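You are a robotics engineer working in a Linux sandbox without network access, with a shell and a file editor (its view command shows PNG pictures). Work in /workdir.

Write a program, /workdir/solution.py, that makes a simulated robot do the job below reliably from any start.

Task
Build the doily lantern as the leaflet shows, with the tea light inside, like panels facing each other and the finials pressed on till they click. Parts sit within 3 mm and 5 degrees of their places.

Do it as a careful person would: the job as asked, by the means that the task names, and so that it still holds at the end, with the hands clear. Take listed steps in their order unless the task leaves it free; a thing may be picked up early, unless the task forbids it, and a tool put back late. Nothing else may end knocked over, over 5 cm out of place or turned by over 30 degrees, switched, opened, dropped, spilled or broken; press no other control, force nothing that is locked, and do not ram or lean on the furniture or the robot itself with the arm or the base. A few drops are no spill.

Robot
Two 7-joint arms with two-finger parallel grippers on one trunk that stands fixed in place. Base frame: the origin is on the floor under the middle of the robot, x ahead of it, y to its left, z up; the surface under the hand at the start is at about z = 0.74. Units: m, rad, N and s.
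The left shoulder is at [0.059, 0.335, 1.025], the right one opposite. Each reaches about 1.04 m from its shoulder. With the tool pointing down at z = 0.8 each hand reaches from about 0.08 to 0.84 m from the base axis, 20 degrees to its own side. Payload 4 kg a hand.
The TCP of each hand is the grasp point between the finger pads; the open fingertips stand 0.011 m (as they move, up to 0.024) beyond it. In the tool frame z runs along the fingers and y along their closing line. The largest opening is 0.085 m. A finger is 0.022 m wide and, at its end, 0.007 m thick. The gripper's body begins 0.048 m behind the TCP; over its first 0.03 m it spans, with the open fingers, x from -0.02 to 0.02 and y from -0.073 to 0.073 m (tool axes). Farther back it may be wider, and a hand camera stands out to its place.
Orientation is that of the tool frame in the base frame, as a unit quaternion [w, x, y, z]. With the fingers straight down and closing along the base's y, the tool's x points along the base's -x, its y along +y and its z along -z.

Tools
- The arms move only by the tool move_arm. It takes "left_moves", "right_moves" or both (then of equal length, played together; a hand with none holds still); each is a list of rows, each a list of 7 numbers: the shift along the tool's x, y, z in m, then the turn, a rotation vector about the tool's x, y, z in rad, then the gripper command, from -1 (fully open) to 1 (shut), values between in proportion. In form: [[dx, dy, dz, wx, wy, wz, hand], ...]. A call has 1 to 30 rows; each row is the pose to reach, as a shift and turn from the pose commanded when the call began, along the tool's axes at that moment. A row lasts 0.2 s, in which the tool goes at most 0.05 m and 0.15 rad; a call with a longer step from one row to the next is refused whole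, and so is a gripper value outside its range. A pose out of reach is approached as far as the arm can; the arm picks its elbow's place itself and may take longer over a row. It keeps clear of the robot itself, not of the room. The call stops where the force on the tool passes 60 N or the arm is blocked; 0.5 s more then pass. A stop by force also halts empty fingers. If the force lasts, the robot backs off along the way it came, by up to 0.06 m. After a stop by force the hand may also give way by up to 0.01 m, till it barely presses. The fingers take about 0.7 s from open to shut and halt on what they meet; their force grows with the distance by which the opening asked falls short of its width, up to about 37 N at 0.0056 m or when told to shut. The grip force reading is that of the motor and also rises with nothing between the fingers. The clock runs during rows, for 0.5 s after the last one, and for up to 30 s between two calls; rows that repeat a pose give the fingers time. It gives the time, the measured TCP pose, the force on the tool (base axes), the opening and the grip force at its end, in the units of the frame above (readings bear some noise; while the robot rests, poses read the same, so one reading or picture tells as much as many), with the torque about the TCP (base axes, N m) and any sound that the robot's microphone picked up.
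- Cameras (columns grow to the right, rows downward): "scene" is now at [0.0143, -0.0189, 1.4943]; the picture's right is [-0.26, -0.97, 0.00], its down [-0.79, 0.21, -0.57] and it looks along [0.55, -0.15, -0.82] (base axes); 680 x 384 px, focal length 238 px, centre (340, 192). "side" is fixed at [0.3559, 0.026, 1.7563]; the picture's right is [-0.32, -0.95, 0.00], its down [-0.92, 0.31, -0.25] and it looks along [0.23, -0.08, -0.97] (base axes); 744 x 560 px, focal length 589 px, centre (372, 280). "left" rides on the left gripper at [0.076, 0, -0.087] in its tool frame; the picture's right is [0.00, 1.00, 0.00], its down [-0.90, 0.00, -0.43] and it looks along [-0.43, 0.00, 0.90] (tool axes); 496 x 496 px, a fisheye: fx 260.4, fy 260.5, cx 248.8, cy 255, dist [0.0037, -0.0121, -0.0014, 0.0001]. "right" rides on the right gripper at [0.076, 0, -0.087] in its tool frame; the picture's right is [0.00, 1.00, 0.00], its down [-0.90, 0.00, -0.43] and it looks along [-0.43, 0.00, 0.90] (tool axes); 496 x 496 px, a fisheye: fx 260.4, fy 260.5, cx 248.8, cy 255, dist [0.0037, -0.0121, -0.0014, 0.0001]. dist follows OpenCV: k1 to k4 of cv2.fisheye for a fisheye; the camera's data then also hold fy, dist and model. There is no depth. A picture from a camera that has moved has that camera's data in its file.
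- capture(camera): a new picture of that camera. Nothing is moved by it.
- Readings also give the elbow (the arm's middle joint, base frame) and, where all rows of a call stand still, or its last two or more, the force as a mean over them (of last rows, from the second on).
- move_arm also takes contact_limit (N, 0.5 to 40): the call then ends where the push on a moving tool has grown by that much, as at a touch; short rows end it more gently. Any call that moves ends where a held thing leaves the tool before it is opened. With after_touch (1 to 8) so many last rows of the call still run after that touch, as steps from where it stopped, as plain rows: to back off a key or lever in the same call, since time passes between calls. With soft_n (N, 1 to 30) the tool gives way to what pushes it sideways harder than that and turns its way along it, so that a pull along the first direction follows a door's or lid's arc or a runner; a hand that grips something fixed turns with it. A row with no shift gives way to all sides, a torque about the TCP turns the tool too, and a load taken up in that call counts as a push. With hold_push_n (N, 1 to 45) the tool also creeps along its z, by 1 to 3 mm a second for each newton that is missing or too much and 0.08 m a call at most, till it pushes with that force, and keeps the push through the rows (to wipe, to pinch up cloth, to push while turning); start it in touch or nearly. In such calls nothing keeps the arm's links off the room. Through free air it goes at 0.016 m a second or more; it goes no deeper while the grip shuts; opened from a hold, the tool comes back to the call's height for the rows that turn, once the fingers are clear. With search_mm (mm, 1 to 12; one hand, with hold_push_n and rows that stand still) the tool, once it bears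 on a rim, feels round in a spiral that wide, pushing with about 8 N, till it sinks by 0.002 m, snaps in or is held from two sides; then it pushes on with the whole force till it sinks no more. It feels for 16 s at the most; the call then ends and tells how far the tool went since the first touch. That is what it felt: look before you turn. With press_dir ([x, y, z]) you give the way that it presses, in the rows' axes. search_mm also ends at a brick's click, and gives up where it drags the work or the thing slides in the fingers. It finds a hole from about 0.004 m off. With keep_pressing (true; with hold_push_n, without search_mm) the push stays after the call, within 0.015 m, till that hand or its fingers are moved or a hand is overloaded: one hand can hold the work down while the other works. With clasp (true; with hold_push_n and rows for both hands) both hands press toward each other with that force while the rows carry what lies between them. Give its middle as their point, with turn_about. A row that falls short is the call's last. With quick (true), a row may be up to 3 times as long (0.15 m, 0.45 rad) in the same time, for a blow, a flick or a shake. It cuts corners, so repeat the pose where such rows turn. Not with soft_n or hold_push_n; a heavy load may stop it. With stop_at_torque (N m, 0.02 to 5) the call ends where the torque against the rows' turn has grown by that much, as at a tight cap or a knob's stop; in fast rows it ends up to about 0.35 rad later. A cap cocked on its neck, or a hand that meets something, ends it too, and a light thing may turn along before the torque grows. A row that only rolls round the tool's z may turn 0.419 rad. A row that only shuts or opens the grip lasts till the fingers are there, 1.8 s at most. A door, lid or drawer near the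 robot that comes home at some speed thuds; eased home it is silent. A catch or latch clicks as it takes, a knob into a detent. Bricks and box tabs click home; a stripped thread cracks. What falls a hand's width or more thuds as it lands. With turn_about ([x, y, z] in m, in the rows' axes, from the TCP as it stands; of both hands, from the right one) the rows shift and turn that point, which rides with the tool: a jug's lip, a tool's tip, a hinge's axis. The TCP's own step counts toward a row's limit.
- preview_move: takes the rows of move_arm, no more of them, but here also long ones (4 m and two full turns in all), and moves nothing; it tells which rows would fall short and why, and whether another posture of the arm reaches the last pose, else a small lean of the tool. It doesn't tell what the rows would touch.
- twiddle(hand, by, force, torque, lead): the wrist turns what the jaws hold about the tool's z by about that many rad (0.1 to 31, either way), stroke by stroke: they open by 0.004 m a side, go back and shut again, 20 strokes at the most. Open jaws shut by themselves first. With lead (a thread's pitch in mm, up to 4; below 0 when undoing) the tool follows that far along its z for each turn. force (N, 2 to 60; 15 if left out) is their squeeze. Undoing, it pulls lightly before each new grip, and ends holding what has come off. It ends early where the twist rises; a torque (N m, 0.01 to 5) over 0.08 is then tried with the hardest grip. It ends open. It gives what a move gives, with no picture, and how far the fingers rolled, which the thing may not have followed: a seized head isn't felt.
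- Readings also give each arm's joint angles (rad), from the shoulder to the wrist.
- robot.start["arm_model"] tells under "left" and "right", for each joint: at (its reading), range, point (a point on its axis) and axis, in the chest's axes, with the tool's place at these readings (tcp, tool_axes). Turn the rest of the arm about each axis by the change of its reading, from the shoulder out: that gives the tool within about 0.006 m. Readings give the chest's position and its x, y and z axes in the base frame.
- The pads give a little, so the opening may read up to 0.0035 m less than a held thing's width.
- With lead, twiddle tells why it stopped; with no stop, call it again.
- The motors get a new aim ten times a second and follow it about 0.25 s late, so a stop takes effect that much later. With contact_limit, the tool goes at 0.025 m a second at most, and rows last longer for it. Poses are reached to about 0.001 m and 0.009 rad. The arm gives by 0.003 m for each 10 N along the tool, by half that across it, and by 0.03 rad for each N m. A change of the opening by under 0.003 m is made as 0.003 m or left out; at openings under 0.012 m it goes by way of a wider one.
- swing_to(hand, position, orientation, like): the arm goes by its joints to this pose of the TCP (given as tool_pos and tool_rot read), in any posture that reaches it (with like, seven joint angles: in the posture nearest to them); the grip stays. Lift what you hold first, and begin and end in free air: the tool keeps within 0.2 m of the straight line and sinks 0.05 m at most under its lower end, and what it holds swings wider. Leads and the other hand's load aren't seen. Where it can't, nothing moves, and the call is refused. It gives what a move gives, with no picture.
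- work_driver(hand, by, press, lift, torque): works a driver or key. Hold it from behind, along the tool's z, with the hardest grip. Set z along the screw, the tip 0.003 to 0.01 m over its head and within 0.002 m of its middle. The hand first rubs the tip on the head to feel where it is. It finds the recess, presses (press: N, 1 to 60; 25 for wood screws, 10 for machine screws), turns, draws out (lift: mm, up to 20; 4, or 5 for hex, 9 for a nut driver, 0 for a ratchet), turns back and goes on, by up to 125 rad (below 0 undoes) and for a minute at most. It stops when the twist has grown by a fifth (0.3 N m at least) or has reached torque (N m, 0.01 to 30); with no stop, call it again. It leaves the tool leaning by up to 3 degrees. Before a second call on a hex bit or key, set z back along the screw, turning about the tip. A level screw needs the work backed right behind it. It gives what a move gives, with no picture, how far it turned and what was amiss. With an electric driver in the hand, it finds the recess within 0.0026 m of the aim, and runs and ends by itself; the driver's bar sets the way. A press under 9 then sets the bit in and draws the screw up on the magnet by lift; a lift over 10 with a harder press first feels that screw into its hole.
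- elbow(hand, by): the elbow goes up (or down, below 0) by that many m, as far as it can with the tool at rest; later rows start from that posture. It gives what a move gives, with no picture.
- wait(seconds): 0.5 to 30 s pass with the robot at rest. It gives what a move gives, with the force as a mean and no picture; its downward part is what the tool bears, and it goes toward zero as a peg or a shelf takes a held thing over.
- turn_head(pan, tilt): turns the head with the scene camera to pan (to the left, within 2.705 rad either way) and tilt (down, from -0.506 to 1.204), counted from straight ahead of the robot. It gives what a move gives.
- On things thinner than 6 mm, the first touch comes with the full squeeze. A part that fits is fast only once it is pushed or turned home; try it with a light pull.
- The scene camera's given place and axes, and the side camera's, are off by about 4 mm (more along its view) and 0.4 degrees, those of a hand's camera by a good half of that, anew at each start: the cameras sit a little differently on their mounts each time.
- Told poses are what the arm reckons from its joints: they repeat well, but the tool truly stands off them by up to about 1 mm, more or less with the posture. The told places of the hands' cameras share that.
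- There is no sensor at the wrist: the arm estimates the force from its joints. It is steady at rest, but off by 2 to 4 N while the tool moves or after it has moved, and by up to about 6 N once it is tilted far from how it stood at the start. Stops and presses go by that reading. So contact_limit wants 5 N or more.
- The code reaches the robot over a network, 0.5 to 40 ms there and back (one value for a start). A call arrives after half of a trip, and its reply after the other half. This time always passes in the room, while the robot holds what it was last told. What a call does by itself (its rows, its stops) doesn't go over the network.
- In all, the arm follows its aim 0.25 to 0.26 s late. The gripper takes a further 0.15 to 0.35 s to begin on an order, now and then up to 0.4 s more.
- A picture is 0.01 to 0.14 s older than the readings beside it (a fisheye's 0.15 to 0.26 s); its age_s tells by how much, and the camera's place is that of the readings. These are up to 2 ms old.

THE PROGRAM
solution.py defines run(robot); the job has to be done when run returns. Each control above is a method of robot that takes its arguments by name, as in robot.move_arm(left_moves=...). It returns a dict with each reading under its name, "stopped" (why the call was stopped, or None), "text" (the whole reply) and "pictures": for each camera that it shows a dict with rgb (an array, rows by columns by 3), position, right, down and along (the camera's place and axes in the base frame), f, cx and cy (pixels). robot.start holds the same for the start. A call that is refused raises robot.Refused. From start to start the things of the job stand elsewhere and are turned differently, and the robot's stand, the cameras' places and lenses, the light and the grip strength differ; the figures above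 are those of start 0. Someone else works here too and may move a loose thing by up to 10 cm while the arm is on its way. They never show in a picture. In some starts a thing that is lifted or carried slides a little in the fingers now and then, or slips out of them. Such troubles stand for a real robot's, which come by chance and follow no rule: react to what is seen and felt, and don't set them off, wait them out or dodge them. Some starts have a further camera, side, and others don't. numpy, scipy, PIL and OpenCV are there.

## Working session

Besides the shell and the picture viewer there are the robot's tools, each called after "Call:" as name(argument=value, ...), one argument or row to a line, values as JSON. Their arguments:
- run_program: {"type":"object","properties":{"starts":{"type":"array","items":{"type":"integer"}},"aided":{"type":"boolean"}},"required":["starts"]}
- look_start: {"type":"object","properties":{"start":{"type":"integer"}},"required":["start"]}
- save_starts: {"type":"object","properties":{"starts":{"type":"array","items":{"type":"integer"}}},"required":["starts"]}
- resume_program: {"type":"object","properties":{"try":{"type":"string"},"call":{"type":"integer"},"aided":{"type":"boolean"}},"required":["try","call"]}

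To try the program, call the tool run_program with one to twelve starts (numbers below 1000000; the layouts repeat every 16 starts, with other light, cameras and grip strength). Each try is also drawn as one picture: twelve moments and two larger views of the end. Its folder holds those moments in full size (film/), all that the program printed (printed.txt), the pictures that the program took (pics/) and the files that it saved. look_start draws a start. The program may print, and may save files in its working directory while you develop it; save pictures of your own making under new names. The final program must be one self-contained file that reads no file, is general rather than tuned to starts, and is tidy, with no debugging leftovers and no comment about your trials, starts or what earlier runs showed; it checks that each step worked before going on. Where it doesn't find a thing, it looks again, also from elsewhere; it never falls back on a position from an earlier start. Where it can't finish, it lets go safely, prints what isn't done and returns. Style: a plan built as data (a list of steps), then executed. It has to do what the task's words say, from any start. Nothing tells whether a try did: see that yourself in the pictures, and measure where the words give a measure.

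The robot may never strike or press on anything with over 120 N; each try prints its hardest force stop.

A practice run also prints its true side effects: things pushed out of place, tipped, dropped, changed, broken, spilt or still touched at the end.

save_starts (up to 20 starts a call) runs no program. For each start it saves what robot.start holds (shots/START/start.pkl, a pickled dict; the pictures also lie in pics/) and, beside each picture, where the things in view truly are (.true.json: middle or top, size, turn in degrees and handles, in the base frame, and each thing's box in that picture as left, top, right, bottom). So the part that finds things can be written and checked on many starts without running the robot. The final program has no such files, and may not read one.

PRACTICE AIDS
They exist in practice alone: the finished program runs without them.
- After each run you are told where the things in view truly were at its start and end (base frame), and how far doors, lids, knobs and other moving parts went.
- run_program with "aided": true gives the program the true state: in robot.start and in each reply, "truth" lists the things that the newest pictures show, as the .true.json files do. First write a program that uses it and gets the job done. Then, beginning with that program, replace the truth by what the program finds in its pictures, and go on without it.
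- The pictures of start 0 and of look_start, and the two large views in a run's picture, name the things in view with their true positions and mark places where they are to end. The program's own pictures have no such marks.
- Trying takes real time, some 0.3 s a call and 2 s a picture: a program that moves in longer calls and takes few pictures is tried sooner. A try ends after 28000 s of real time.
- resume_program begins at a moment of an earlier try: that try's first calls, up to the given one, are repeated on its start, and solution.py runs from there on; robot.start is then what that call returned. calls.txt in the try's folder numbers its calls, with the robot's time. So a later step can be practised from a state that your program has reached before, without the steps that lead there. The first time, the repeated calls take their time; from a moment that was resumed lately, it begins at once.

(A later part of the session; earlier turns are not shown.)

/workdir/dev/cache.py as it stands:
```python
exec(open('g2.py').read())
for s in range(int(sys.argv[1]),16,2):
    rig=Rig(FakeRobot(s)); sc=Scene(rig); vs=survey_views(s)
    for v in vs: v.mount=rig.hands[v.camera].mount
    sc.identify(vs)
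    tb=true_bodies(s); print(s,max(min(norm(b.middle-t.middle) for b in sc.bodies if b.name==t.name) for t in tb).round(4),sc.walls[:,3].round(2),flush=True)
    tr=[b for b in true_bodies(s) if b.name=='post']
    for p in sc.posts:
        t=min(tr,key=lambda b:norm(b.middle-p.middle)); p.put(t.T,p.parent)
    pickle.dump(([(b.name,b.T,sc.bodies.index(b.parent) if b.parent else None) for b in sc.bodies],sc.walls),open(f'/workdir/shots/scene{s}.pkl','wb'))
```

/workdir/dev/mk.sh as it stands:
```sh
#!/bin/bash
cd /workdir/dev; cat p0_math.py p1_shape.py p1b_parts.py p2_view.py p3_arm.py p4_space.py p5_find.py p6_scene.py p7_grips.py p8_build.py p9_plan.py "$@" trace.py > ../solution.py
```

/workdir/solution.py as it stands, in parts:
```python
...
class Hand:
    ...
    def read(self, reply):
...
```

```bash
cd /workdir/dev; sed -i "s/sc.posts/sc.named('post')/" cache.py; export OMP_NUM_THREADS=1; (python cache.py 0 > /tmp/c0.txt 2>&1 & python cache.py 1 > /tmp/c1.txt 2>&1; wait); cat /tmp/c0.txt /tmp/c1.txt; cat dbg.py sv.py lg.sh slides.py ed.py
```

```text
0 0.0027 [0.34 0.68]
2 0.0017 [0.38 0.63]
4 0.0015 [0.34 0.63]
6 0.0014 [0.35 0.73]
8 0.0018 [0.36 0.63]
10 0.0016 [0.42 0.68]
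12 0.0017 [0.36 0.68]
14 0.0019 [0.37 0.78]
1 0.0018 [0.37 0.68]
3 0.0022 [0.38 0.68]
5 0.0013 [0.33 0.58]
7 0.0019 [0.32 0.58]
9 0.0013 [0.38 0.68]
11 0.0011 [0.38 0.68]
13 0.0015 [0.39 0.63]
15 0.0016 [0.4  0.58]
import pickle
def tool_of(rd,h):
    q=rd[h+'_tool_rot']; return pose(rd[h+'_tool_pos'],Rotation.from_quat([q[1],q[2],q[3],q[0]]).as_matrix())
def load_view(f,mounts):
    p=pickle.load(open(f,'rb')); rd=p['reading']
    if 'left_tool_rot' not in rd:
        v=View(p['cam'],p,mounts[p['cam']],{},{}); v.name=p['name']
        v.tools={p['cam']:v.told@inv(pose((.0758,0,-.0874),rotation(EY*-25.5*DEG)@rotation(EZ*90*DEG)))}; v.widths={p['cam']:.085}; return v
    v=View(p['cam'],p,mounts[p['cam']],{h:tool_of(rd,h) for h in('left','right')},{h:rd[h+'_width'] for h in('left','right')}); v.name=p['name']; v.rd=rd
    return v
def overlay(v,bodies,scene=(),sc=4,pad=12,crop=None,raw=False,found=True):
    scn=list(scene)+[b for b in bodies if b not in scene]
    px=np.vstack([v.project(apply(b.seen_at(v),b.shape.corners)) for b in bodies])
    lo=np.clip(px.min(0)-pad,0,v.size-2).astype(int); hi=np.clip(px.max(0)+pad,lo+2,v.size).astype(int)
    if crop is not None: lo=np.array(crop[:2]); hi=np.array(crop[2:])
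    im=cv2.resize(np.clip(v.image[lo[1]:hi[1],lo[0]:hi[0],::-1]*200,0,255).astype(np.uint8),None,fx=sc,fy=sc,interpolation=cv2.INTER_CUBIC)
    if not raw:
      for b in bodies:
        loc,n,t,w=find_edges(v,b,scn,2)
        P=v.project(apply(b.seen_at(v),loc))
        for p,tt,ww in zip(P,t,w):
            ok=ww>0.1 and norm(p-tt)<1
            cv2.circle(im,tuple((((p-lo+.5)*sc-.5)*16).astype(int)),16,(0,255,0) if ok else (0,0,255),-1,cv2.LINE_AA,4)
    return im
def sheet(ims,out,W=1500):
    rows=[];cur=[];x=0
    for i in ims:
        i=i[:,:W]
        if x+i.shape[1]>W: rows.append(cur);cur=[];x=0
        cur.append(i);x+=i.shape[1]
    rows.append(cur)
    M=np.zeros((sum(max(i.shape[0] for i in r) for r in rows),max(sum(i.shape[1] for i in r) for r in rows),3),np.uint8);y=0
    for r in rows:
        x=0
        for i in r: M[y:y+i.shape[0],x:x+i.shape[1]]=i;x+=i.shape[1]
        y+=max(i.shape[0] for i in r)
    cv2.imwrite(out,M)
def show(T): return '%s mm rot %s'%((T[:3,3]*1000).round(2),(rotvec(T)/DEG).round(2))
np.set_printoptions(precision=4,suppress=True,linewidth=200)

def lv(f,mounts=None):
    d=pickle.load(open(f,'rb')); v=View.__new__(View); v.__dict__.update(d); v.rgb=v.rgb.astype(np.float32); v.local=np.eye(4)
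    if mounts is None: v.mount=Mount(); v.mount.local=d['mount']
    else: v.mount=mounts.setdefault(v.camera,Mount())
    v.image=v.rgb/v.white(); v.linear=v.image**2.2; return v
def lvs(run,mounts=None,lo=0,hi=9999):
    import glob,re
    fs=sorted(glob.glob(f'/workdir/runs/{run}*/v*.pkl'),key=lambda f:int(re.search(r'/v(\d+)_',f)[1]))
    return [lv(f,mounts) for f in fs if lo<=int(re.search(r'/v(\d+)_',f)[1])<=hi]

class FH:
    def __init__(s,name,T=None): s.name=name; s.T=T
    def seen_at(s,v): return v.tools[s.name]
# sv.py run_start out ids... : pictures (with the model as it was believed when taken, if o)
exec(open('/workdir/dev/g2.py').read())
run,out=sys.argv[1:3]; ims=[]; os.path.exists(out) and os.remove(out); sc=float(os.environ.get('SC',1)); crop=eval(os.environ.get('CROP','None'))
for a in sys.argv[3:]:
    v=V(run,int(a.rstrip('o')))
    B=[Body(n,SHAPES[n],T) for n,T,h in getattr(v,'bodies',[]) if n!='leaflet']
    if a.endswith('o'): im=overlay(v,B,sc=sc,crop=crop or (0,0,*v.size))
    else: im=overlay(v,[Body('x',SHAPES['base'],np.eye(4))],sc=sc,crop=crop or (0,0,*v.size),raw=True)
    cv2.putText(im,str(v.id)+v.camera[0],(4,16),0,.55,(0,255,255),2); ims.append(im)
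sheet(ims,out)
#!/bin/bash
# lg.sh run_start [from-pattern]
sed -e 's/  */ /g' -e 's/\[ /[/g' -e 's/ mm rot//g' /workdir/runs/$1/log.txt | cut -c1-170
import re,sys,glob,numpy as np
for f in sorted(sum([glob.glob(f'/workdir/runs/{r}_start*/log.txt') for r in sys.argv[1:]],[])):
    out=[]
    for l in open(f):
        m=re.match(r'\[(\d+) .*measure (\D+) ([\d.]+) \[(.*?)\] mm rot \[(.*?)\]',l)
        if m:
            d=np.array(m[4].split(),float); a=np.array(m[5].split(),float)
            if np.linalg.norm(d)>3 or np.linalg.norm(a)>3 or float(m[3])<.5 and m[2]!='finial': out.append('#%s %s %s %s %s'%(m[1],m[2],m[3],d.round(1),a.round(1)))
        if 'TROUBLE' in l: out.append(l.strip()[:90])
    print(f.split('/')[-2]); [print('   ',o) for o in out[:9]]

def sub(f,a,b,n=1):
    s=open(f).read(); assert s.count(a)>=1,(f,a); assert n!=1 or s.count(a)==1,(f,a,s.count(a)); open(f,'w').write(s.replace(a,b))
def between(f,a,b,new):
    s=open(f).read(); i=s.index(a); j=s.index(b,i) if b else len(s); open(f,'w').write(s[:i]+new+s[j:])
```

```bash
cd /workdir/dev; export OMP_NUM_THREADS=1; (timeout 560 python t7.py 0 2 4 6 8 10 12 14 > /tmp/c0.txt 2>&1 & timeout 560 python t7.py 1 3 5 7 9 11 13 15 > /tmp/c1.txt 2>&1; wait); cat /tmp/c0.txt /tmp/c1.txt
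```

```text
0 26s 115sw fi:r3=0.73 ->(0.46,-0.35) fi:r15=0.88 ->(0.39,-0.34) ba:r3=0.06 ->(0.50,-0.12) te:r4=0.49 po:r48=0.27 po:l46=0.21 po:l64=0.47 po:l44=0.22 pi:r3=0.59 pi:l3=0.3 bl:r2=0.31 bl:l3=0.19 ro:r3=0.14 fi:r2=0.74 fi:r2=1.18 fi:l4=1.95 fi:-=3 fi:r14=0.83 ->(0.51,-0.37) fi:r3=0.89
2 19s 100sw te:r4=0.42 po:r50=0.95 <no watcher> po:l13=1.26 po:l67=1.41 po:l66=0.47 pi:l2=0.33 pi:l2=0.35 bl:l2=0.23 bl:l2=0.24 ro:l2=1.04 fi:r3=0.8 fi:l0=1.14 fi:r0=1.05 fi:r0=2.2
4 22s 106sw ba:r3=0.03 ->(0.56,-0.03) te:r4=0.43 po:l46=0.14 po:l46=0.13 po:l64=0.14 po:l28=0.14 pi:l3=0.74 pi:l3=0.38 bl:l3=0.34 bl:l3=0.2 ro:r3=0.11 fi:r2=0.71 fi:l2=0.83 fi:r2=0.72 fi:r2=0.83
6 23s 104sw ba:l3=0.08 ->(0.41,0.02) te:r4=0.54 po:r46=0.24 po:r30=1.0 <no watcher> po:r14=1.09 po:l64=0.42 pi:l2=0.33 pi:l2=0.39 bl:l2=0.29 bl:r2=0.19 ro:r3=0.13 fi:r2=0.73 fi:l2=0.98 fi:l8=1.31 fi:r0=1.78
8 21s 112sw fi:r2=0.89 ->(0.50,-0.27) te:r3=0.99 po:l48=0.25 po:l48=0.3 po:l66=0.4 po:l30=0.36 pi:l4=1.05 pi:l3=0.34 bl:r3=0.51 bl:l3=0.17 ro:r3=0.09 fi:r3=0.7 fi:l3=0.86 fi:r2=0.72 fi:r2=0.87
10 23s 109sw fi:r13=0.7 ->(0.47,-0.31) ba:r1=0.89 ->(0.41,-0.06) te:r4=0.45 po:l46=0.46 po:l48=0.47 po:l66=0.68 po:l28=0.21 pi:l2=0.34 pi:l2=0.37 bl:l2=0.3 bl:l3=0.22 ro:r4=0.53 fi:r2=0.75 fi:r5=1.06 fi:r3=0.99 fi:r3=1.17
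12 26s 116sw ba:r3=0.06 ->(0.49,-0.07) te:r3=0.65 po:r48=0.35 po:l28=0.63 po:l10=0.64 po:l64=0.39 pi:l3=0.39 pi:l2=0.32 bl:l3=0.4 bl:l2=0.17 ro:r3=0.14 fi:r2=0.7 fi:r4=1.14 fi:r0=1.14 fi:-=3 fi:r24=1.34 ->(0.52,-0.31) fi:r2=0.81
14 22s 113sw ba:r3=0.1 ->(0.47,-0.18) te:r3=0.63 po:l46=0.6 po:l46=0.26 po:l64=0.65 po:l30=0.43 pi:r2=0.43 pi:r3=0.4 bl:r2=0.34 bl:r2=0.26 ro:r3=0.19 fi:r2=0.71 fi:r2=0.98 fi:r2=0.83 fi:r0=0.96
1 24s 109sw fi:r13=0.74 ->(0.46,-0.31) ba:r3=0.12 ->(0.46,-0.09) te:r4=0.45 po:r48=0.63 po:l28=1.05 po:l12=1.0 po:l64=0.32 pi:l3=0.36 pi:l2=0.34 bl:r2=0.33 bl:l2=0.18 ro:r3=0.2 fi:r2=0.89 fi:r4=1.01 fi:r2=0.98 fi:r0=1.22
3 27s 121sw fi:r13=0.68 ->(0.53,-0.39) fi:l19=1.5 ->(0.59,0.05) fi:r13=0.64 ->(0.61,-0.35) ba:r3=0.14 ->(0.42,-0.15) te:r3=0.73 po:l46=0.42 po:l46=0.16 po:l64=0.51 po:l30=0.39 pi:l3=0.61 pi:l2=0.57 bl:r2=0.39 bl:l3=0.27 ro:r2=0.51 fi:r2=0.78 fi:l2=0.73 fi:r2=0.92 fi:-=3 fi:r18=1.07 ->(0.65,-0.15) fi:r0=1.11
5 21s 101sw ba:r3=0.09 ->(0.42,-0.06) te:l4=0.41 po:l46=0.18 po:l46=0.14 po:l64=0.23 po:l28=0.19 pi:l2=0.39 pi:l2=0.41 bl:l3=0.37 bl:l3=0.26 ro:r3=0.17 fi:r2=0.95 fi:l2=0.77 fi:l5=1.12 fi:r0=1.3 <no watcher>
7 27s 120sw ba:r4=0.25 ->(0.49,-0.25) te:r4=0.48 po:r48=0.59 po:l28=0.56 po:l67=1.82 po:l10=0.47 pi:r3=1.21 pi:l4=1.15 bl:r3=0.67 bl:r3=0.68 ro:r3=0.25 fi:r6=1.57 fi:r2=0.95 fi:l2=1.46 fi:-=3 fi:l17=0.95 ->(0.51,-0.03) fi:r3=0.97 <no watcher>
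9 22s 120sw te:r1=2.06 po:r48=0.3 po:l30=0.72 po:l12=1.1 po:l64=0.46 pi:r2=0.48 pi:r3=0.41 bl:r2=0.35 bl:r3=0.23 ro:r3=0.18 fi:r1=1.21 fi:-=3 fi:r14=0.75 ->(0.51,-0.40) fi:r3=0.94 fi:r0=2.45 fi:-=3 fi:r14=0.8 ->(0.51,-0.40) fi:r3=0.94
11 23s 110sw ba:l3=0.05 ->(0.44,-0.04) te:r4=0.48 po:r48=0.35 po:l28=0.39 po:l10=0.39 po:l64=0.31 pi:l2=0.33 pi:l2=0.36 bl:l2=0.29 bl:l2=0.23 ro:r3=0.3 fi:r2=0.73 fi:l2=0.75 fi:r3=0.95 fi:r2=1.2
13 24s 114sw ba:l3=0.04 ->(0.46,-0.04) te:r4=0.47 po:l46=0.15 po:l48=0.29 po:l66=0.46 po:l14=0.68 pi:l2=0.4 pi:l2=0.39 bl:l2=0.31 bl:l2=0.23 ro:r3=0.21 fi:r2=0.72 fi:l2=0.9 fi:r2=0.93 fi:l0=1.73
15 24s 105sw fi:r13=0.88 ->(0.44,-0.25) ba:l3=0.06 ->(0.49,-0.03) te:r4=0.53 po:l46=0.12 po:l48=0.29 po:l66=0.39 po:l14=0.62 pi:l3=0.36 pi:l2=0.35 bl:l3=0.26 bl:l2=0.2 ro:r3=0.14 fi:r2=0.74 fi:r5=1.04 fi:r3=0.93 fi:r2=0.89
```

```bash
cd /workdir/dev; ./mk.sh; python -c "import ast;ast.parse(open('../solution.py').read())"
```

```text
(no output)
```

Call:
run_program(
  starts=[16,17,18,19,20,21,22,23],
)

```text
start 16: the program ran to its end; ended at 1059 s after 597 calls; force stops 0; side effects: none; picture: runs/019_start16/film.png
truly, at the start (base frame, m): lantern base middle [0.626, -0.103, 0.757], turned 41.0 degrees; lantern post middle [0.692, 0.212, 0.819], turned 79.0 degrees; lantern post middle [0.682, 0.165, 0.819], turned 79.0 degrees; lantern post middle [0.673, 0.117, 0.819], turned -11.0 degrees; lantern post middle [0.663, 0.07, 0.819], turned -101.0 degrees; tea light middle [0.368, -0.041, 0.758], turned 164.0 degrees; doily panel middle [0.564, 0.157, 0.799], turned -7.0 degrees; doily panel middle [0.555, 0.082, 0.799], turned -7.0 degrees; doily panel middle [0.56, 0.119, 0.799], turned -7.0 degrees; doily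 panel middle [0.55, 0.044, 0.799], turned -7.0 degrees; lantern roof middle [0.591, -0.419, 0.764], turned -133.0 degrees; brass finial middle [0.64, -0.275, 0.748], turned -36.0 degrees; brass finial middle [0.48, -0.257, 0.748], turned 160.0 degrees; brass finial middle [0.472, -0.056, 0.748], turned -75.0 degrees; brass finial middle [0.724, -0.247, 0.748], turned 25.0 degrees; panel rack middle [0.558, 0.103, 0.749], turned -97.0 degrees
truly, at the end (base frame, m): lantern base middle [0.5, -0.12, 0.757], turned 0.0 degrees; lantern post middle [0.546, -0.074, 0.822], turned -180.0 degrees; lantern post middle [0.454, -0.074, 0.822], turned -89.0 degrees; lantern post middle [0.454, -0.166, 0.822], turned 0.0 degrees; lantern post middle [0.547, -0.166, 0.822], turned 90.0 degrees; tea light middle [0.5, -0.12, 0.786], turned -38.0 degrees; doily panel middle [0.454, -0.12, 0.822], turned 90.0 degrees; doily panel middle [0.5, -0.074, 0.822], turned 0.0 degrees; doily panel middle [0.546, -0.12, 0.822], turned -89.0 degrees; doily panel middle [0.501, -0.166, 0.822], turned -180.0 degrees; lantern roof middle [0.5, -0.12, 0.902], turned 1.0 degrees; brass finial middle [0.546, -0.074, 0.897], turned 118.0 degrees; brass finial middle [0.454, -0.166, 0.897], turned -162.0 degrees; brass finial middle [0.547, -0.166, 0.897], turned -73.0 degrees; brass finial middle [0.453, -0.074, 0.897], turned 151.0 degrees; letter l block middle [0.51, 0.355, 0.756], turned -97.0 degrees

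start 17: the program ran to its end; ended at 928 s after 562 calls; force stops 0; side effects: none; picture: runs/019_start17/film.png
truly, at the start (base frame, m): lantern base middle [0.656, -0.07, 0.757], turned -23.0 degrees; lantern post middle [0.76, 0.255, 0.819], turned 70.0 degrees; lantern post middle [0.743, 0.21, 0.819], turned 70.0 degrees; lantern post middle [0.727, 0.165, 0.819], turned -20.0 degrees; lantern post middle [0.711, 0.12, 0.819], turned -110.0 degrees; tea light middle [0.568, -0.196, 0.758], turned -26.0 degrees; doily panel middle [0.541, 0.178, 0.799], turned -7.0 degrees; doily panel middle [0.531, 0.102, 0.799], turned -7.0 degrees; doily panel middle [0.536, 0.14, 0.799], turned -7.0 degrees; doily panel middle [0.527, 0.065, 0.799], turned -7.0 degrees; lantern roof middle [0.709, -0.294, 0.764], turned 18.0 degrees; brass finial middle [0.771, -0.085, 0.748], turned -128.0 degrees; brass finial middle [0.468, -0.085, 0.748], turned -112.0 degrees; brass finial middle [0.687, -0.184, 0.748], turned -34.0 degrees; brass finial middle [0.503, -0.384, 0.748], turned -137.0 degrees; panel rack middle [0.534, 0.124, 0.749], turned -97.0 degrees
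truly, at the end (base frame, m): lantern base middle [0.455, -0.09, 0.757], turned 0.0 degrees; lantern post middle [0.409, -0.044, 0.822], turned -90.0 degrees; lantern post middle [0.408, -0.136, 0.822], turned 0.0 degrees; lantern post middle [0.501, -0.044, 0.822], turned 180.0 degrees; lantern post middle [0.5, -0.136, 0.822], turned 90.0 degrees; tea light middle [0.455, -0.09, 0.786], turned 64.0 degrees; doily panel middle [0.501, -0.091, 0.822], turned 90.0 degrees; doily panel middle [0.455, -0.044, 0.822], turned 0.0 degrees; doily panel middle [0.409, -0.09, 0.822], turned -91.0 degrees; doily panel middle [0.455, -0.137, 0.822], turned 0.0 degrees; lantern roof middle [0.455, -0.09, 0.902], turned 180.0 degrees; brass finial middle [0.5, -0.136, 0.897], turned -89.0 degrees; brass finial middle [0.501, -0.044, 0.897], turned 150.0 degrees; brass finial middle [0.409, -0.045, 0.897], turned 134.0 degrees; brass finial middle [0.408, -0.136, 0.897], turned -75.0 degrees; letter l block middle [0.56, 0.355, 0.756], turned -97.0 degrees

start 18: the program ran to its end; ended at 928 s after 574 calls; force stops 0; side effects: none; picture: runs/019_start18/film.png
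truly, at the start (base frame, m): lantern base middle [0.452, -0.011, 0.757], turned -66.0 degrees; lantern post middle [0.766, 0.269, 0.819], turned 76.0 degrees; lantern post middle [0.755, 0.222, 0.819], turned 76.0 degrees; lantern post middle [0.744, 0.176, 0.819], turned -14.0 degrees; lantern post middle [0.733, 0.129, 0.819], turned -104.0 degrees; tea light middle [0.635, -0.244, 0.758], turned 26.0 degrees; doily panel middle [0.579, 0.246, 0.799], turned 8.0 degrees; doily panel middle [0.589, 0.17, 0.799], turned 8.0 degrees; doily panel middle [0.584, 0.208, 0.799], turned 8.0 degrees; doily panel middle [0.594, 0.133, 0.799], turned 8.0 degrees; lantern roof middle [0.753, 0.014, 0.764], turned -91.0 degrees; brass finial middle [0.698, -0.147, 0.748], turned -87.0 degrees; brass finial middle [0.677, -0.1, 0.748], turned 43.0 degrees; brass finial middle [0.491, -0.162, 0.748], turned 162.0 degrees; brass finial middle [0.6, -0.135, 0.748], turned 59.0 degrees; panel rack middle [0.586, 0.192, 0.749], turned -82.0 degrees
truly, at the end (base frame, m): lantern base middle [0.452, -0.011, 0.757], turned -66.0 degrees; lantern post middle [0.429, -0.072, 0.822], turned 24.0 degrees; lantern post middle [0.391, 0.012, 0.822], turned -66.0 degrees; lantern post middle [0.476, 0.05, 0.822], turned -156.0 degrees; lantern post middle [0.513, -0.035, 0.822], turned 114.0 degrees; tea light middle [0.453, -0.011, 0.786], turned 60.0 degrees; doily panel middle [0.495, 0.008, 0.822], turned -66.0 degrees; doily panel middle [0.434, 0.031, 0.822], turned 24.0 degrees; doily panel middle [0.41, -0.029, 0.822], turned -66.0 degrees; doily panel middle [0.47, -0.053, 0.822], turned -156.0 degrees; lantern roof middle [0.452, -0.011, 0.902], turned 24.0 degrees;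 brass finial middle [0.429, -0.072, 0.897], turned -66.0 degrees; brass finial middle [0.391, 0.012, 0.897], turned 160.0 degrees; brass finial middle [0.476, 0.05, 0.897], turned 70.0 degrees; brass finial middle [0.513, -0.035, 0.897], turned -67.0 degrees; letter l block middle [0.56, 0.405, 0.756], turned -97.0 degrees

start 19: the program ran to its end; ended at 1043 s after 604 calls; force stops 0; side effects: none; picture: runs/019_start19/film.png
truly, at the start (base frame, m): lantern base middle [0.655, -0.078, 0.757], turned -4.0 degrees; lantern post middle [0.687, 0.245, 0.819], turned 124.0 degrees; lantern post middle [0.713, 0.205, 0.819], turned 124.0 degrees; lantern post middle [0.74, 0.165, 0.819], turned 34.0 degrees; lantern post middle [0.767, 0.126, 0.819], turned -56.0 degrees; tea light middle [0.77, -0.401, 0.758], turned 168.0 degrees; doily panel middle [0.519, 0.201, 0.799], turned -13.0 degrees; doily panel middle [0.503, 0.127, 0.799], turned -13.0 degrees; doily panel middle [0.511, 0.164, 0.799], turned -13.0 degrees; doily panel middle [0.494, 0.09, 0.799], turned -13.0 degrees; lantern roof middle [0.74, -0.242, 0.764], turned 102.0 degrees; brass finial middle [0.553, 0.002, 0.748], turned 143.0 degrees; brass finial middle [0.561, -0.204, 0.748], turned 130.0 degrees; brass finial middle [0.771, -0.095, 0.748], turned 56.0 degrees; brass finial middle [0.474, 0.021, 0.748], turned 56.0 degrees; panel rack middle [0.507, 0.148, 0.749], turned -103.0 degrees
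truly, at the end (base frame, m): lantern base middle [0.425, -0.15, 0.757], turned -90.0 degrees; lantern post middle [0.471, -0.196, 0.822], turned 90.0 degrees; lantern post middle [0.471, -0.104, 0.822], turned -180.0 degrees; lantern post middle [0.379, -0.196, 0.822], turned 0.0 degrees; lantern post middle [0.379, -0.104, 0.822], turned -90.0 degrees; tea light middle [0.425, -0.15, 0.786], turned -20.0 degrees; doily panel middle [0.471, -0.15, 0.822], turned 90.0 degrees; doily panel middle [0.425, -0.104, 0.822], turned -180.0 degrees; doily panel middle [0.379, -0.15, 0.822], turned -90.0 degrees; doily panel middle [0.426, -0.196, 0.822], turned 0.0 degrees; lantern roof middle [0.425, -0.15, 0.902], turned -90.0 degrees; brass finial middle [0.471, -0.196, 0.897], turned -89.0 degrees; brass finial middle [0.379, -0.196, 0.897], turned -90.0 degrees; brass finial middle [0.379, -0.104, 0.897], turned 119.0 degrees; brass finial middle [0.471, -0.104, 0.897], turned 58.0 degrees; letter l block middle [0.56, 0.355, 0.756], turned -97.0 degrees

start 20: the program ran to its end; ended at 1010 s after 291 calls; force stops 0; side effects: none; picture: runs/019_start20/film.png
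truly, at the start (base frame, m): lantern base middle [0.61, -0.069, 0.757], turned 58.0 degrees; lantern post middle [0.695, 0.273, 0.819], turned 94.0 degrees; lantern post middle [0.698, 0.225, 0.819], turned 94.0 degrees; lantern post middle [0.701, 0.177, 0.819], turned 4.0 degrees; lantern post middle [0.704, 0.129, 0.819], turned -86.0 degrees; tea light middle [0.367, 0.037, 0.758], turned -81.0 degrees; doily panel middle [0.481, 0.237, 0.799], turned 7.0 degrees; doily panel middle [0.49, 0.161, 0.799], turned 7.0 degrees; doily panel middle [0.485, 0.199, 0.799], turned 7.0 degrees; doily panel middle [0.495, 0.124, 0.799], turned 7.0 degrees; lantern roof middle [0.498, -0.325, 0.764], turned -5.0 degrees; brass finial middle [0.656, -0.201, 0.748], turned -171.0 degrees; brass finial middle [0.59, -0.202, 0.748], turned -83.0 degrees; brass finial middle [0.7, -0.232, 0.748], turned 141.0 degrees; brass finial middle [0.398, -0.074, 0.748], turned 127.0 degrees; panel rack middle [0.487, 0.183, 0.749], turned -83.0 degrees
truly, at the end (base frame, m): lantern base middle [0.574, -0.03, 0.757], turned -90.0 degrees; lantern post middle [0.688, 0.343, 0.76], turned -87.0 degrees; lantern post middle [0.698, 0.225, 0.819], turned 93.0 degrees; lantern post middle [0.701, 0.177, 0.819], turned 3.0 degrees; lantern post middle [0.704, 0.129, 0.819], turned -87.0 degrees; tea light middle [0.574, -0.029, 0.786], turned 51.0 degrees; doily panel middle [0.481, 0.237, 0.799], turned 7.0 degrees; doily panel middle [0.49, 0.161, 0.799], turned 7.0 degrees; doily panel middle [0.485, 0.199, 0.799], turned 7.0 degrees; doily panel middle [0.495, 0.124, 0.799], turned 7.0 degrees; lantern roof middle [0.498, -0.325, 0.764], turned -5.0 degrees; brass finial middle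 [0.656, -0.201, 0.748], turned -171.0 degrees; brass finial middle [0.59, -0.202, 0.748], turned -83.0 degrees; brass finial middle [0.7, -0.232, 0.748], turned 141.0 degrees; brass finial middle [0.398, -0.074, 0.748], turned 127.0 degrees; panel rack middle [0.487, 0.183, 0.749], turned -83.0 degrees
Stopped: stand a post in its socket the post was not found again

start 21: the program ran to its end; ended at 676 s after 339 calls; force stops 0; side effects: none; picture: runs/019_start21/film.png
truly, at the start (base frame, m): lantern base middle [0.386, 0.074, 0.757], turned -91.0 degrees; lantern post middle [0.659, 0.288, 0.819], turned 120.0 degrees; lantern post middle [0.683, 0.247, 0.819], turned 120.0 degrees; lantern post middle [0.707, 0.205, 0.819], turned 30.0 degrees; lantern post middle [0.731, 0.164, 0.819], turned -60.0 degrees; tea light middle [0.621, 0.091, 0.758], turned -5.0 degrees; doily panel middle [0.477, 0.325, 0.799], turned 19.0 degrees; doily panel middle [0.501, 0.253, 0.799], turned 19.0 degrees; doily panel middle [0.489, 0.289, 0.799], turned 19.0 degrees; doily panel middle [0.514, 0.217, 0.799], turned 19.0 degrees; lantern roof middle [0.62, -0.235, 0.764], turned 173.0 degrees; brass finial middle [0.702, -0.082, 0.748], turned 84.0 degrees; brass finial middle [0.629, -0.132, 0.748], turned -140.0 degrees; brass finial middle [0.575, -0.08, 0.748], turned -142.0 degrees; brass finial middle [0.721, 0.0, 0.748], turned 133.0 degrees; letter l block middle [0.51, 0.455, 0.756], turned -97.0 degrees
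truly, at the end (base frame, m): lantern base middle [0.424, -0.06, 0.757], turned -90.0 degrees; lantern post middle [0.471, -0.105, 0.822], turned 90.0 degrees; lantern post middle [0.47, -0.013, 0.822], turned -180.0 degrees; lantern post middle [0.379, -0.106, 0.822], turned 0.0 degrees; lantern post middle [0.378, -0.014, 0.822], turned -89.0 degrees; tea light middle [0.425, -0.06, 0.786], turned 57.0 degrees; doily panel middle [0.471, -0.06, 0.822], turned 90.0 degrees; doily panel middle [0.501, 0.254, 0.799], turned 19.0 degrees; doily panel middle [0.379, -0.06, 0.822], turned 90.0 degrees; doily panel middle [0.567, -0.085, 0.755], turned 28.0 degrees; lantern roof middle [0.62, -0.235, 0.764], turned 173.0 degrees; brass finial middle [0.702, -0.082, 0.748], turned 84.0 degrees; brass finial middle [0.629, -0.132, 0.748], turned -140.0 degrees; brass finial middle [0.721, 0.0, 0.748], turned 133.0 degrees; panel rack middle [0.494, 0.275, 0.749], turned -71.0 degrees
Stopped: slide in a blue panel no blue panel can be brought to its place

start 22: the program ran to its end; ended at 1193 s after 733 calls; force stops 0; side effects: none; picture: runs/019_start22/film.png
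truly, at the start (base frame, m): lantern base middle [0.399, -0.071, 0.757], turned 172.0 degrees; lantern post middle [0.76, 0.159, 0.819], turned 64.0 degrees; lantern post middle [0.739, 0.116, 0.819], turned 64.0 degrees; lantern post middle [0.717, 0.073, 0.819], turned -26.0 degrees; lantern post middle [0.696, 0.03, 0.819], turned -116.0 degrees; tea light middle [0.449, -0.295, 0.758], turned 141.0 degrees; doily panel middle [0.576, 0.112, 0.799], turned -3.0 degrees; doily panel middle [0.572, 0.036, 0.799], turned -3.0 degrees; doily panel middle [0.574, 0.074, 0.799], turned -3.0 degrees; doily panel middle [0.57, -0.001, 0.799], turned -3.0 degrees; lantern roof middle [0.655, -0.36, 0.764], turned 25.0 degrees; brass finial middle [0.704, -0.138, 0.748], turned 84.0 degrees; brass finial middle [0.459, -0.397, 0.748], turned -68.0 degrees; brass finial middle [0.709, -0.199, 0.748], turned 61.0 degrees; brass finial middle [0.505, -0.158, 0.748], turned 58.0 degrees; panel rack middle [0.573, 0.058, 0.749], turned -93.0 degrees
truly, at the end (base frame, m): lantern base middle [0.41, 0.015, 0.757], turned -90.0 degrees; lantern post middle [0.364, 0.061, 0.822], turned -90.0 degrees; lantern post middle [0.364, -0.031, 0.822], turned 0.0 degrees; lantern post middle [0.456, 0.061, 0.822], turned 180.0 degrees; lantern post middle [0.456, -0.031, 0.822], turned 90.0 degrees; tea light middle [0.41, 0.015, 0.786], turned -164.0 degrees; doily panel middle [0.456, 0.015, 0.822], turned -90.0 degrees; doily panel middle [0.41, 0.061, 0.822], turned 0.0 degrees; doily panel middle [0.364, 0.015, 0.822], turned -90.0 degrees; doily panel middle [0.41, -0.031, 0.822], turned 0.0 degrees; lantern roof middle [0.41, 0.015, 0.902], turned 90.0 degrees; brass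 finial middle [0.364, -0.031, 0.897], turned -60.0 degrees; brass finial middle [0.456, -0.031, 0.897], turned -74.0 degrees; brass finial middle [0.364, 0.061, 0.897], turned 3.0 degrees; brass finial middle [0.456, 0.061, 0.897], turned 76.0 degrees; letter o block middle [0.51, 0.36, 0.756], turned -84.0 degrees

start 23: the program ran to its end; ended at 620 s after 275 calls; force stops 0; side effects: none; picture: runs/019_start23/film.png
truly, at the start (base frame, m): lantern base middle [0.618, 0.049, 0.757], turned 93.0 degrees; lantern post middle [0.683, 0.308, 0.819], turned 76.0 degrees; lantern post middle [0.672, 0.262, 0.819], turned 76.0 degrees; lantern post middle [0.66, 0.215, 0.819], turned -14.0 degrees; lantern post middle [0.649, 0.168, 0.819], turned -104.0 degrees; tea light middle [0.536, -0.114, 0.758], turned 49.0 degrees; doily panel middle [0.491, 0.28, 0.799], turned 17.0 degrees; doily panel middle [0.514, 0.207, 0.799], turned 17.0 degrees; doily panel middle [0.503, 0.244, 0.799], turned 17.0 degrees; doily panel middle [0.525, 0.171, 0.799], turned 17.0 degrees; lantern roof middle [0.668, -0.201, 0.764], turned -89.0 degrees; brass finial middle [0.404, -0.09, 0.748], turned -35.0 degrees; brass finial middle [0.516, -0.034, 0.748], turned 24.0 degrees; brass finial middle [0.748, 0.09, 0.748], turned 35.0 degrees; brass finial middle [0.431, -0.014, 0.748], turned 173.0 degrees; panel rack middle [0.508, 0.228, 0.749], turned -73.0 degrees
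truly, at the end (base frame, m): lantern base middle [0.486, -0.255, 0.757], turned -90.0 degrees; lantern post middle [0.44, -0.21, 0.822], turned -90.0 degrees; lantern post middle [0.44, -0.302, 0.822], turned 0.0 degrees; lantern post middle [0.532, -0.209, 0.822], turned -180.0 degrees; lantern post middle [0.532, -0.301, 0.822], turned 90.0 degrees; tea light middle [0.486, -0.255, 0.786], turned -65.0 degrees; doily panel middle [0.491, 0.281, 0.799], turned 17.0 degrees; doily panel middle [0.514, 0.208, 0.799], turned 17.0 degrees; doily panel middle [0.668, -0.074, 0.781], turned -124.0 degrees; doily panel middle [0.525, 0.172, 0.799], turned 17.0 degrees; lantern roof middle [0.668, -0.201, 0.764], turned -89.0 degrees; brass finial middle [0.404, -0.09, 0.748], turned -35.0 degrees; brass finial middle [0.516, -0.034, 0.748], turned 24.0 degrees; brass finial middle [0.748, 0.09, 0.748], turned 35.0 degrees; brass finial middle [0.431, -0.014, 0.748], turned 173.0 degrees; panel rack middle [0.507, 0.229, 0.749], turned -73.0 degrees
Stopped: slide in a pink panel no pink panel can be brought to its place
```

```bash
cd /workdir; python dev/slides.py 019; for s in 20 21 23; do echo == $s; dev/lg.sh 019_start$s | grep -n -m1 TROUBLE; dev/lg.sh 019_start$s | sed -n '/TROUBLE/,$p' | head -60; done
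```

```text
019_start16
    [301 42s] TROUBLE the blue panel slipped out of the fingers
    #359 blue panel 0.99 [-0.9 -0.1 -7.5] [ 0.1  0.1 -0.2]
019_start17
019_start18
019_start19
    [308 41s] TROUBLE the pink panel does not sit in its place
019_start20
    [81 21s] TROUBLE the post slipped out of the fingers
    [111 39s] TROUBLE the post was not found again
    [141 57s] TROUBLE the post was not found again
    [171 72s] TROUBLE the post was not found again
    [201 87s] TROUBLE the post was not found again
    [231 102s] TROUBLE the post was not found again
    [261 117s] TROUBLE the post was not found again
    [291 132s] TROUBLE the post was not found again
019_start21
    #245 pink panel 0.89 [-4.2  0.3 -4. ] [0.  2.  0.2]
    [274 38s] TROUBLE the blue panel slipped out of the fingers
    [317 50s] TROUBLE the blue panel was not found again
    [339 60s] TROUBLE no blue panel can be brought to its place
    [339 65s] TROUBLE no blue panel can be brought to its place
    [339 70s] TROUBLE no blue panel can be brought to its place
    [339 75s] TROUBLE no blue panel can be brought to its place
    [339 81s] TROUBLE no blue panel can be brought to its place
    [339 86s] TROUBLE no blue panel can be brought to its place
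019_start22
    [49 19s] TROUBLE the tea light is not where it was
    #73 tea light 0.78 [ 0.2 -0.  -3.9] [ 0.1 -2.  -0. ]
    #104 post 0.86 [-1.6 -0.1 -4.5] [-0.1  0.8 -0.1]
    #172 post 0.88 [ 3.6  0.4 -4.5] [ 0.2 -2.4 -0.1]
    [287 43s] TROUBLE the pink panel does not sit in its place
    [521 68s] TROUBLE the finial slipped out of the fingers
    [572 71s] TROUBLE the right arm found no free way
    [588 73s] TROUBLE the finial slipped out of the fingers
    [608 75s] TROUBLE the finial slipped out of the fingers
019_start23
    [221 37s] TROUBLE the pink panel slipped out of the fingers
    [270 55s] TROUBLE no pink panel can be brought to its place
    [271 61s] TROUBLE no pink panel can be brought to its place
    [272 66s] TROUBLE no pink panel can be brought to its place
    [272 71s] TROUBLE no pink panel can be brought to its place
    [272 76s] TROUBLE no pink panel can be brought to its place
    [272 81s] TROUBLE no pink panel can be brought to its place
    [272 86s] TROUBLE no pink panel can be brought to its place
== 20
28:[81 21s] TROUBLE the post slipped out of the fingers
[81 21s] TROUBLE the post slipped out of the fingers
[91 22s] match 0.21 post rack [695.4 272.21 745.6 ] [-0.19 -0.52 93.1 ]
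[91 22s] match 0.16 base [621.46 -75.9 748.05] [-0.11 -0.05 90.46]
[91 23s] match 0.36 None [694.75 270.68 777.89] [-98.61 -26.85 -14.83]
[91 24s] match 0.44 None [698.53 271.42 778.68] [-87.44 -58.74 -39.07]
[91 24s] refound post [698.53 271.42 778.68] [-87.44 -58.74 -39.07] 0.44
[91 24s] match 0.21 post rack [695.4 272.21 745.6 ] [-0.19 -0.52 93.1 ]
[91 24s] match 0.16 base [621.46 -75.9 748.05] [-0.11 -0.05 90.46]
[91 25s] match 0.41 None [699.81 271.12 772.99] [-88.78 -50.05 -32.93]
[91 25s] match 0.43 None [699.25 270.39 777.2 ] [-86.7 -57.89 -38.72]
[91 26s] match 0.35 None [682.97 403.58 753.25] [31.87 -101.93 124.69]
[91 26s] refound post [699.25 270.39 777.2 ] [-86.7 -57.89 -38.72] 0.43
[111 27s] match 0.16 post rack [695.31 272.11 745.6 ] [-0.23 -0.57 93.08]
[111 27s] match 0.18 base [621.21 -75.82 748.01] [-0.25 -0.25 90.4 ]
[111 31s] match 0.45 None [698.95 271.56 776.37] [-87.9 -55.91 -37.18]
[111 33s] match 0.38 None [693.29 271.04 780.88] [-99.96 -26.83 -15.15]
[111 34s] refound post [698.95 271.56 776.37] [-87.9 -55.91 -37.18] 0.45
[111 34s] match 0.16 post rack [695.31 272.11 745.6 ] [-0.23 -0.57 93.08]
[111 34s] match 0.18 base [621.21 -75.82 748.01] [-0.25 -0.25 90.4 ]
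[111 37s] match 0.44 None [696.05 271.45 774.72] [-95. -37.41 -23.09]
[111 38s] match 0.41 None [696.19 271.26 776.87] [-92.09 -48.57 -32.81]
[111 39s] match 0.36 None [692.66 271.36 782.06] [-100.42 -27.22 -15.55]
[111 39s] refound post [696.05 271.45 774.72] [-95. -37.41 -23.09] 0.44
[111 39s] TROUBLE the post was not found again
[121 40s] match 0.20 post rack [695.18 272.34 745.6 ] [-0.16 -0.29 93.11]
[121 40s] match 0.16 base [621.6 -75.85 748.05] [-0.07 0.04 90.47]
[121 41s] match 0.42 None [697.39 271.57 774.77] [-97.34 -29.51 -15.47]
[121 41s] match 0.33 None [680.4 403.1 756.76] [64.02 -60.47 81.34]
[121 42s] refound post [697.39 271.57 774.77] [-97.34 -29.51 -15.47] 0.42
[121 42s] match 0.20 post rack [695.18 272.34 745.6 ] [-0.16 -0.29 93.11]
[121 42s] match 0.16 base [621.6 -75.85 748.05] [-0.07 0.04 90.47]
[121 43s] match 0.39 None [695.62 271.41 774.99] [-71.3 -81.38 -60.62]
[121 44s] match 0.35 None [692.26 274.14 787.01] [-103.86 -24.8 -12.98]
[121 44s] match 0.33 None [683.63 404.81 750.8 ] [31.8 -99.6 124.46]
[121 44s] refound post [695.62 271.41 774.99] [-71.3 -81.38 -60.62] 0.39
[141 45s] match 0.17 post rack [695.15 272.28 745.6 ] [-0.17 -0.32 93.1 ]
[141 46s] match 0.16 base [621.6 -76.1 747.9] [0.38 -0.47 90.49]
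[141 49s] match 0.45 None [696.81 271.76 776.15] [-92.52 -47.31 -31.14]
[141 50s] match 0.40 None [693.65 270.41 780.4 ] [-99.7 -27.36 -15.42]
[141 51s] match 0.34 None [684.26 400.05 749.73] [40.58 -93.15 116.27]
[141 51s] refound post [696.81 271.76 776.15] [-92.52 -47.31 -31.14] 0.45
[141 52s] match 0.17 post rack [695.15 272.28 745.6 ] [-0.17 -0.32 93.1 ]
[141 52s] match 0.16 base [621.6 -76.1 747.9] [0.38 -0.47 90.49]
[141 54s] match 0.47 None [697.26 271.61 775.6 ] [-97.28 -30.02 -15.81]
[141 55s] match 0.41 None [696.08 271.26 777.25] [-92.67 -48.17 -32.19]
[141 57s] refound post [697.26 271.61 775.6 ] [-97.28 -30.02 -15.81] 0.47
[141 57s] TROUBLE the post was not found again
[151 57s] match 0.21 post rack [695.49 272.39 745.63] [-0.17 -0.19 93.08]
[151 57s] match 0.14 base [621.42 -75.93 748.05] [-0.12 -0.1 90.47]
[151 58s] match 0.43 None [698.12 271.46 772.98] [-96.19 -31.12 -16.52]
[151 58s] match 0.34 None [693.64 271.19 779.84] [-99.69 -27.77 -15.65]
[151 59s] refound post [698.12 271.46 772.98] [-96.19 -31.12 -16.52] 0.43
[151 59s] match 0.21 post rack [695.49 272.39 745.63] [-0.17 -0.19 93.08]
[151 59s] match 0.14 base [621.42 -75.93 748.05] [-0.12 -0.1 90.47]
[151 60s] match 0.41 None [695.73 276.18 782.29] [-91.56 -58.63 -38.1 ]
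[151 60s] match 0.34 None [693.85 269.23 785.02] [-101.79 -22.1 -10.04]
[151 60s] refound post [695.73 276.18 782.29] [-91.56 -58.63 -38.1 ] 0.41
[171 62s] match 0.17 post rack [695.49 272.34 745.64] [-0.21 -0.24 93.06]
[171 62s] match 0.18 base [621.4 -75.86 747.87] [-0.09 -0.46 90.43]
[171 65s] match 0.48 None [699.95 271.29 772.38] [-90.73 -45.99 -28.71]
== 21
94:[274 38s] TROUBLE the blue panel slipped out of the fingers
[274 38s] TROUBLE the blue panel slipped out of the fingers
[288 39s] match 0.29 panel rack [512.46 222.05 746.02] [3.2 0.55 19.27]
[288 39s] match 0.39 base [426.62 -104.66 768.76] [-0.03 1.36 0.81]
[288 39s] match 0.40 None [592.98 -134.45 753.64] [49.21 -112.81 -122.39]
[288 39s] match -0.07 None [569.75 -90.6 843.99] [-27.92 -167.57 -29.45]
[288 40s] match -0.07 None [566.3 -72.61 849. ] [-29.38 -177.59 0.01]
[288 40s] match -0.07 None [576.25 -98.86 768.1 ] [13.69 -8.85 167.3 ]
[288 40s] refound blue panel [592.98 -134.45 753.64] [49.21 -112.81 -122.39] 0.40
[292 40s] match 0.28 panel rack [512.47 222.03 746.02] [3.21 0.56 19.21]
[292 40s] match 0.37 base [426.79 -105.75 768.59] [0.46 1.77 2.21]
[292 41s] match 0.49 None [542.54 -37.56 755.95] [91.53 6.89 36.77]
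[292 41s] match -0.04 None [586.33 -139.03 752.03] [-8.91 -118.76 -116.14]
[292 41s] refound blue panel [542.54 -37.56 755.95] [91.53 6.89 36.77] 0.49
[313 43s] match 0.26 panel rack [512.58 222.28 746.02] [-4.68 -0.73 18.98]
[313 43s] match 0.24 base [423.88 -106.13 768.62] [-0.24 -0.47 0.58]
[313 46s] match 0.46 None [592.29 -132.88 755.22] [-82.2 -36.34 6.46]
[313 47s] match 0.28 None [592.31 -132.81 755.32] [-82.13 -36.41 6.37]
[313 47s] match -0.19 None [199.34 -69.34 855.24] [68.2 32.44 96.56]
[313 47s] refound blue panel [592.29 -132.88 755.22] [-82.2 -36.34 6.46] 0.46
[317 48s] match 0.26 panel rack [511.73 222.1 746. ] [-4.78 -0.75 18.77]
[317 48s] match 0.23 base [423.48 -106.14 768.62] [-0.24 -0.84 0.52]
[317 50s] match 0.46 None [592.28 -132.97 755.09] [49.68 -112.64 -123.22]
[317 50s] refound blue panel [592.28 -132.97 755.09] [49.68 -112.64 -123.22] 0.46
[317 50s] TROUBLE the blue panel was not found again
[331 51s] match 0.29 panel rack [512.74 222.11 746.02] [3.28 0.61 19.18]
[331 51s] match 0.42 base [426.5 -104.54 768.7 ] [-0.16 1.08 0.69]
[331 52s] match 0.37 None [541.58 -37.29 754.39] [92. 6.93 37.07]
[331 52s] match -0.07 None [566.37 -85.75 843.13] [-29.7 -171.8 -22.08]
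[331 52s] match -0.09 None [565.21 -71.62 849. ] [31.25 177.27 -0. ]
[331 52s] match 0.12 None [594.15 -131.67 783.1 ] [-4.26 -107.98 -87.4 ]
[331 52s] refound blue panel [426.5 -104.54 768.7 ] [-0.16 1.08 0.69] 0.42
[339 53s] match 0.29 panel rack [512.74 222.11 746.02] [3.28 0.61 19.19]
[339 53s] match 0.30 base [427.33 -104.8 768.38] [0.03 0.99 0.39]
[339 54s] match 0.52 None [541.61 -37.46 754.09] [91.98 7.02 36.84]
[339 54s] match 0.46 None [541.64 -37.45 753.94] [91.83 7.14 36.67]
[339 54s] refound blue panel [541.61 -37.46 754.09] [91.98 7.02 36.84] 0.52
[339 54s] choose blue panel None 3
[339 55s] choose blue panel None inf
[339 55s] choose blue panel None inf
[339 56s] choose blue panel None inf
[339 56s] choose blue panel None inf
[339 56s] choose blue panel None 4
[339 57s] choose blue panel None inf
[339 57s] choose blue panel None inf
[339 57s] choose blue panel None inf
[339 58s] choose blue panel None inf
[339 58s] choose blue panel None inf
[339 59s] choose blue panel None inf
[339 59s] choose blue panel None inf
[339 59s] choose blue panel None inf
[339 60s] choose blue panel None inf
[339 60s] TROUBLE no blue panel can be brought to its place
[339 60s] choose blue panel None 3
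[339 61s] choose blue panel None inf
[339 61s] choose blue panel None inf
[339 61s] choose blue panel None inf
[339 61s] choose blue panel None inf
[339 61s] choose blue panel None 4
[339 62s] choose blue panel None inf
[339 63s] choose blue panel None inf
== 23
73:[221 37s] TROUBLE the pink panel slipped out of the fingers
[221 37s] TROUBLE the pink panel slipped out of the fingers
[233 38s] match 0.20 panel rack [501. 247.97 745.19] [0.8 -5.06 -162.99]
[233 38s] match 0.34 base [531.87 -254.01 768.99] [0.08 1.34 89.72]
[233 38s] refound pink panel [531.87 -254.01 768.99] [0.08 1.34 89.72] 0.34
[241 39s] match 0.20 panel rack [501. 247.97 745.19] [0.8 -5.06 -162.99]
[241 39s] match 0.25 base [530.65 -255.01 769.53] [-0.3 0.12 90.34]
[241 39s] refound pink panel [530.65 -255.01 769.53] [-0.3 0.12 90.34] 0.25
[263 42s] match 0.25 panel rack [501.93 248.47 745.18] [0.82 -5.72 -163.18]
[263 42s] match 0.23 base [531.13 -254.46 769.2 ] [-0.3 -0.15 90.62]
[263 45s] match -0.04 None [678.91 -81.79 741.09] [18.25 -5.81 -32.59]
[263 45s] match -0.08 None [668.36 -95.35 740.06] [-0.01 0. -31.09]
[263 46s] refound pink panel [501.93 248.47 745.18] [0.82 -5.72 -163.18] 0.25
[270 47s] match 0.24 panel rack [501.39 248.24 745.18] [0.89 -5.76 -163.25]
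[270 47s] match 0.23 base [531.13 -254.46 769.2 ] [-0.3 -0.15 90.62]
[270 49s] match 0.37 None [524.36 152.99 743.37] [16.35 -118.01 -119.17]
[270 50s] match 0.57 None [524.06 153.53 741.64] [17.01 -118.52 -118.52]
[270 50s] match 0.07 None [536.46 168. 741.47] [25.95 -111.83 -114.51]
[270 50s] match -0.08 None [535.97 167.62 741.63] [25.65 -113.11 -113.11]
[270 50s] match -0.34 None [487.06 279.48 741.73] [-17.55 116.89 -119.29]
[270 50s] match -0.28 None [487.06 279.49 741.63] [-17.66 118.14 -118.14]
[270 50s] refound pink panel [524.06 153.53 741.64] [17.01 -118.52 -118.52] 0.57
[270 51s] choose pink panel None 3
[270 51s] choose pink panel None inf
[270 52s] choose pink panel None inf
[270 52s] choose pink panel None inf
[270 52s] choose pink panel None inf
[270 52s] choose pink panel None 4
[270 53s] choose pink panel None inf
[270 53s] choose pink panel None inf
[270 53s] choose pink panel None inf
[270 54s] choose pink panel None inf
[270 54s] choose pink panel None inf
[270 55s] choose pink panel None inf
[270 55s] choose pink panel None inf
[270 55s] choose pink panel None inf
[270 55s] choose pink panel None inf
[270 55s] TROUBLE no pink panel can be brought to its place
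[271 56s] choose pink panel None 3
[271 56s] choose pink panel None inf
[271 57s] choose pink panel None inf
[271 57s] choose pink panel None inf
[271 57s] choose pink panel None inf
[271 57s] choose pink panel None 4
[271 58s] choose pink panel None inf
[271 58s] choose pink panel None inf
[271 59s] choose pink panel None inf
[271 59s] choose pink panel None inf
[271 59s] choose pink panel None inf
[271 60s] choose pink panel None inf
[271 60s] choose pink panel None inf
[271 60s] choose pink panel None inf
[271 61s] choose pink panel None inf
[271 61s] TROUBLE no pink panel can be brought to its place
[272 61s] choose pink panel None 3
[272 62s] choose pink panel None inf
[272 62s] choose pink panel None inf
[272 62s] choose pink panel None inf
[272 62s] choose pink panel None inf
[272 62s] choose pink panel None 4
[272 63s] choose pink panel None inf
```

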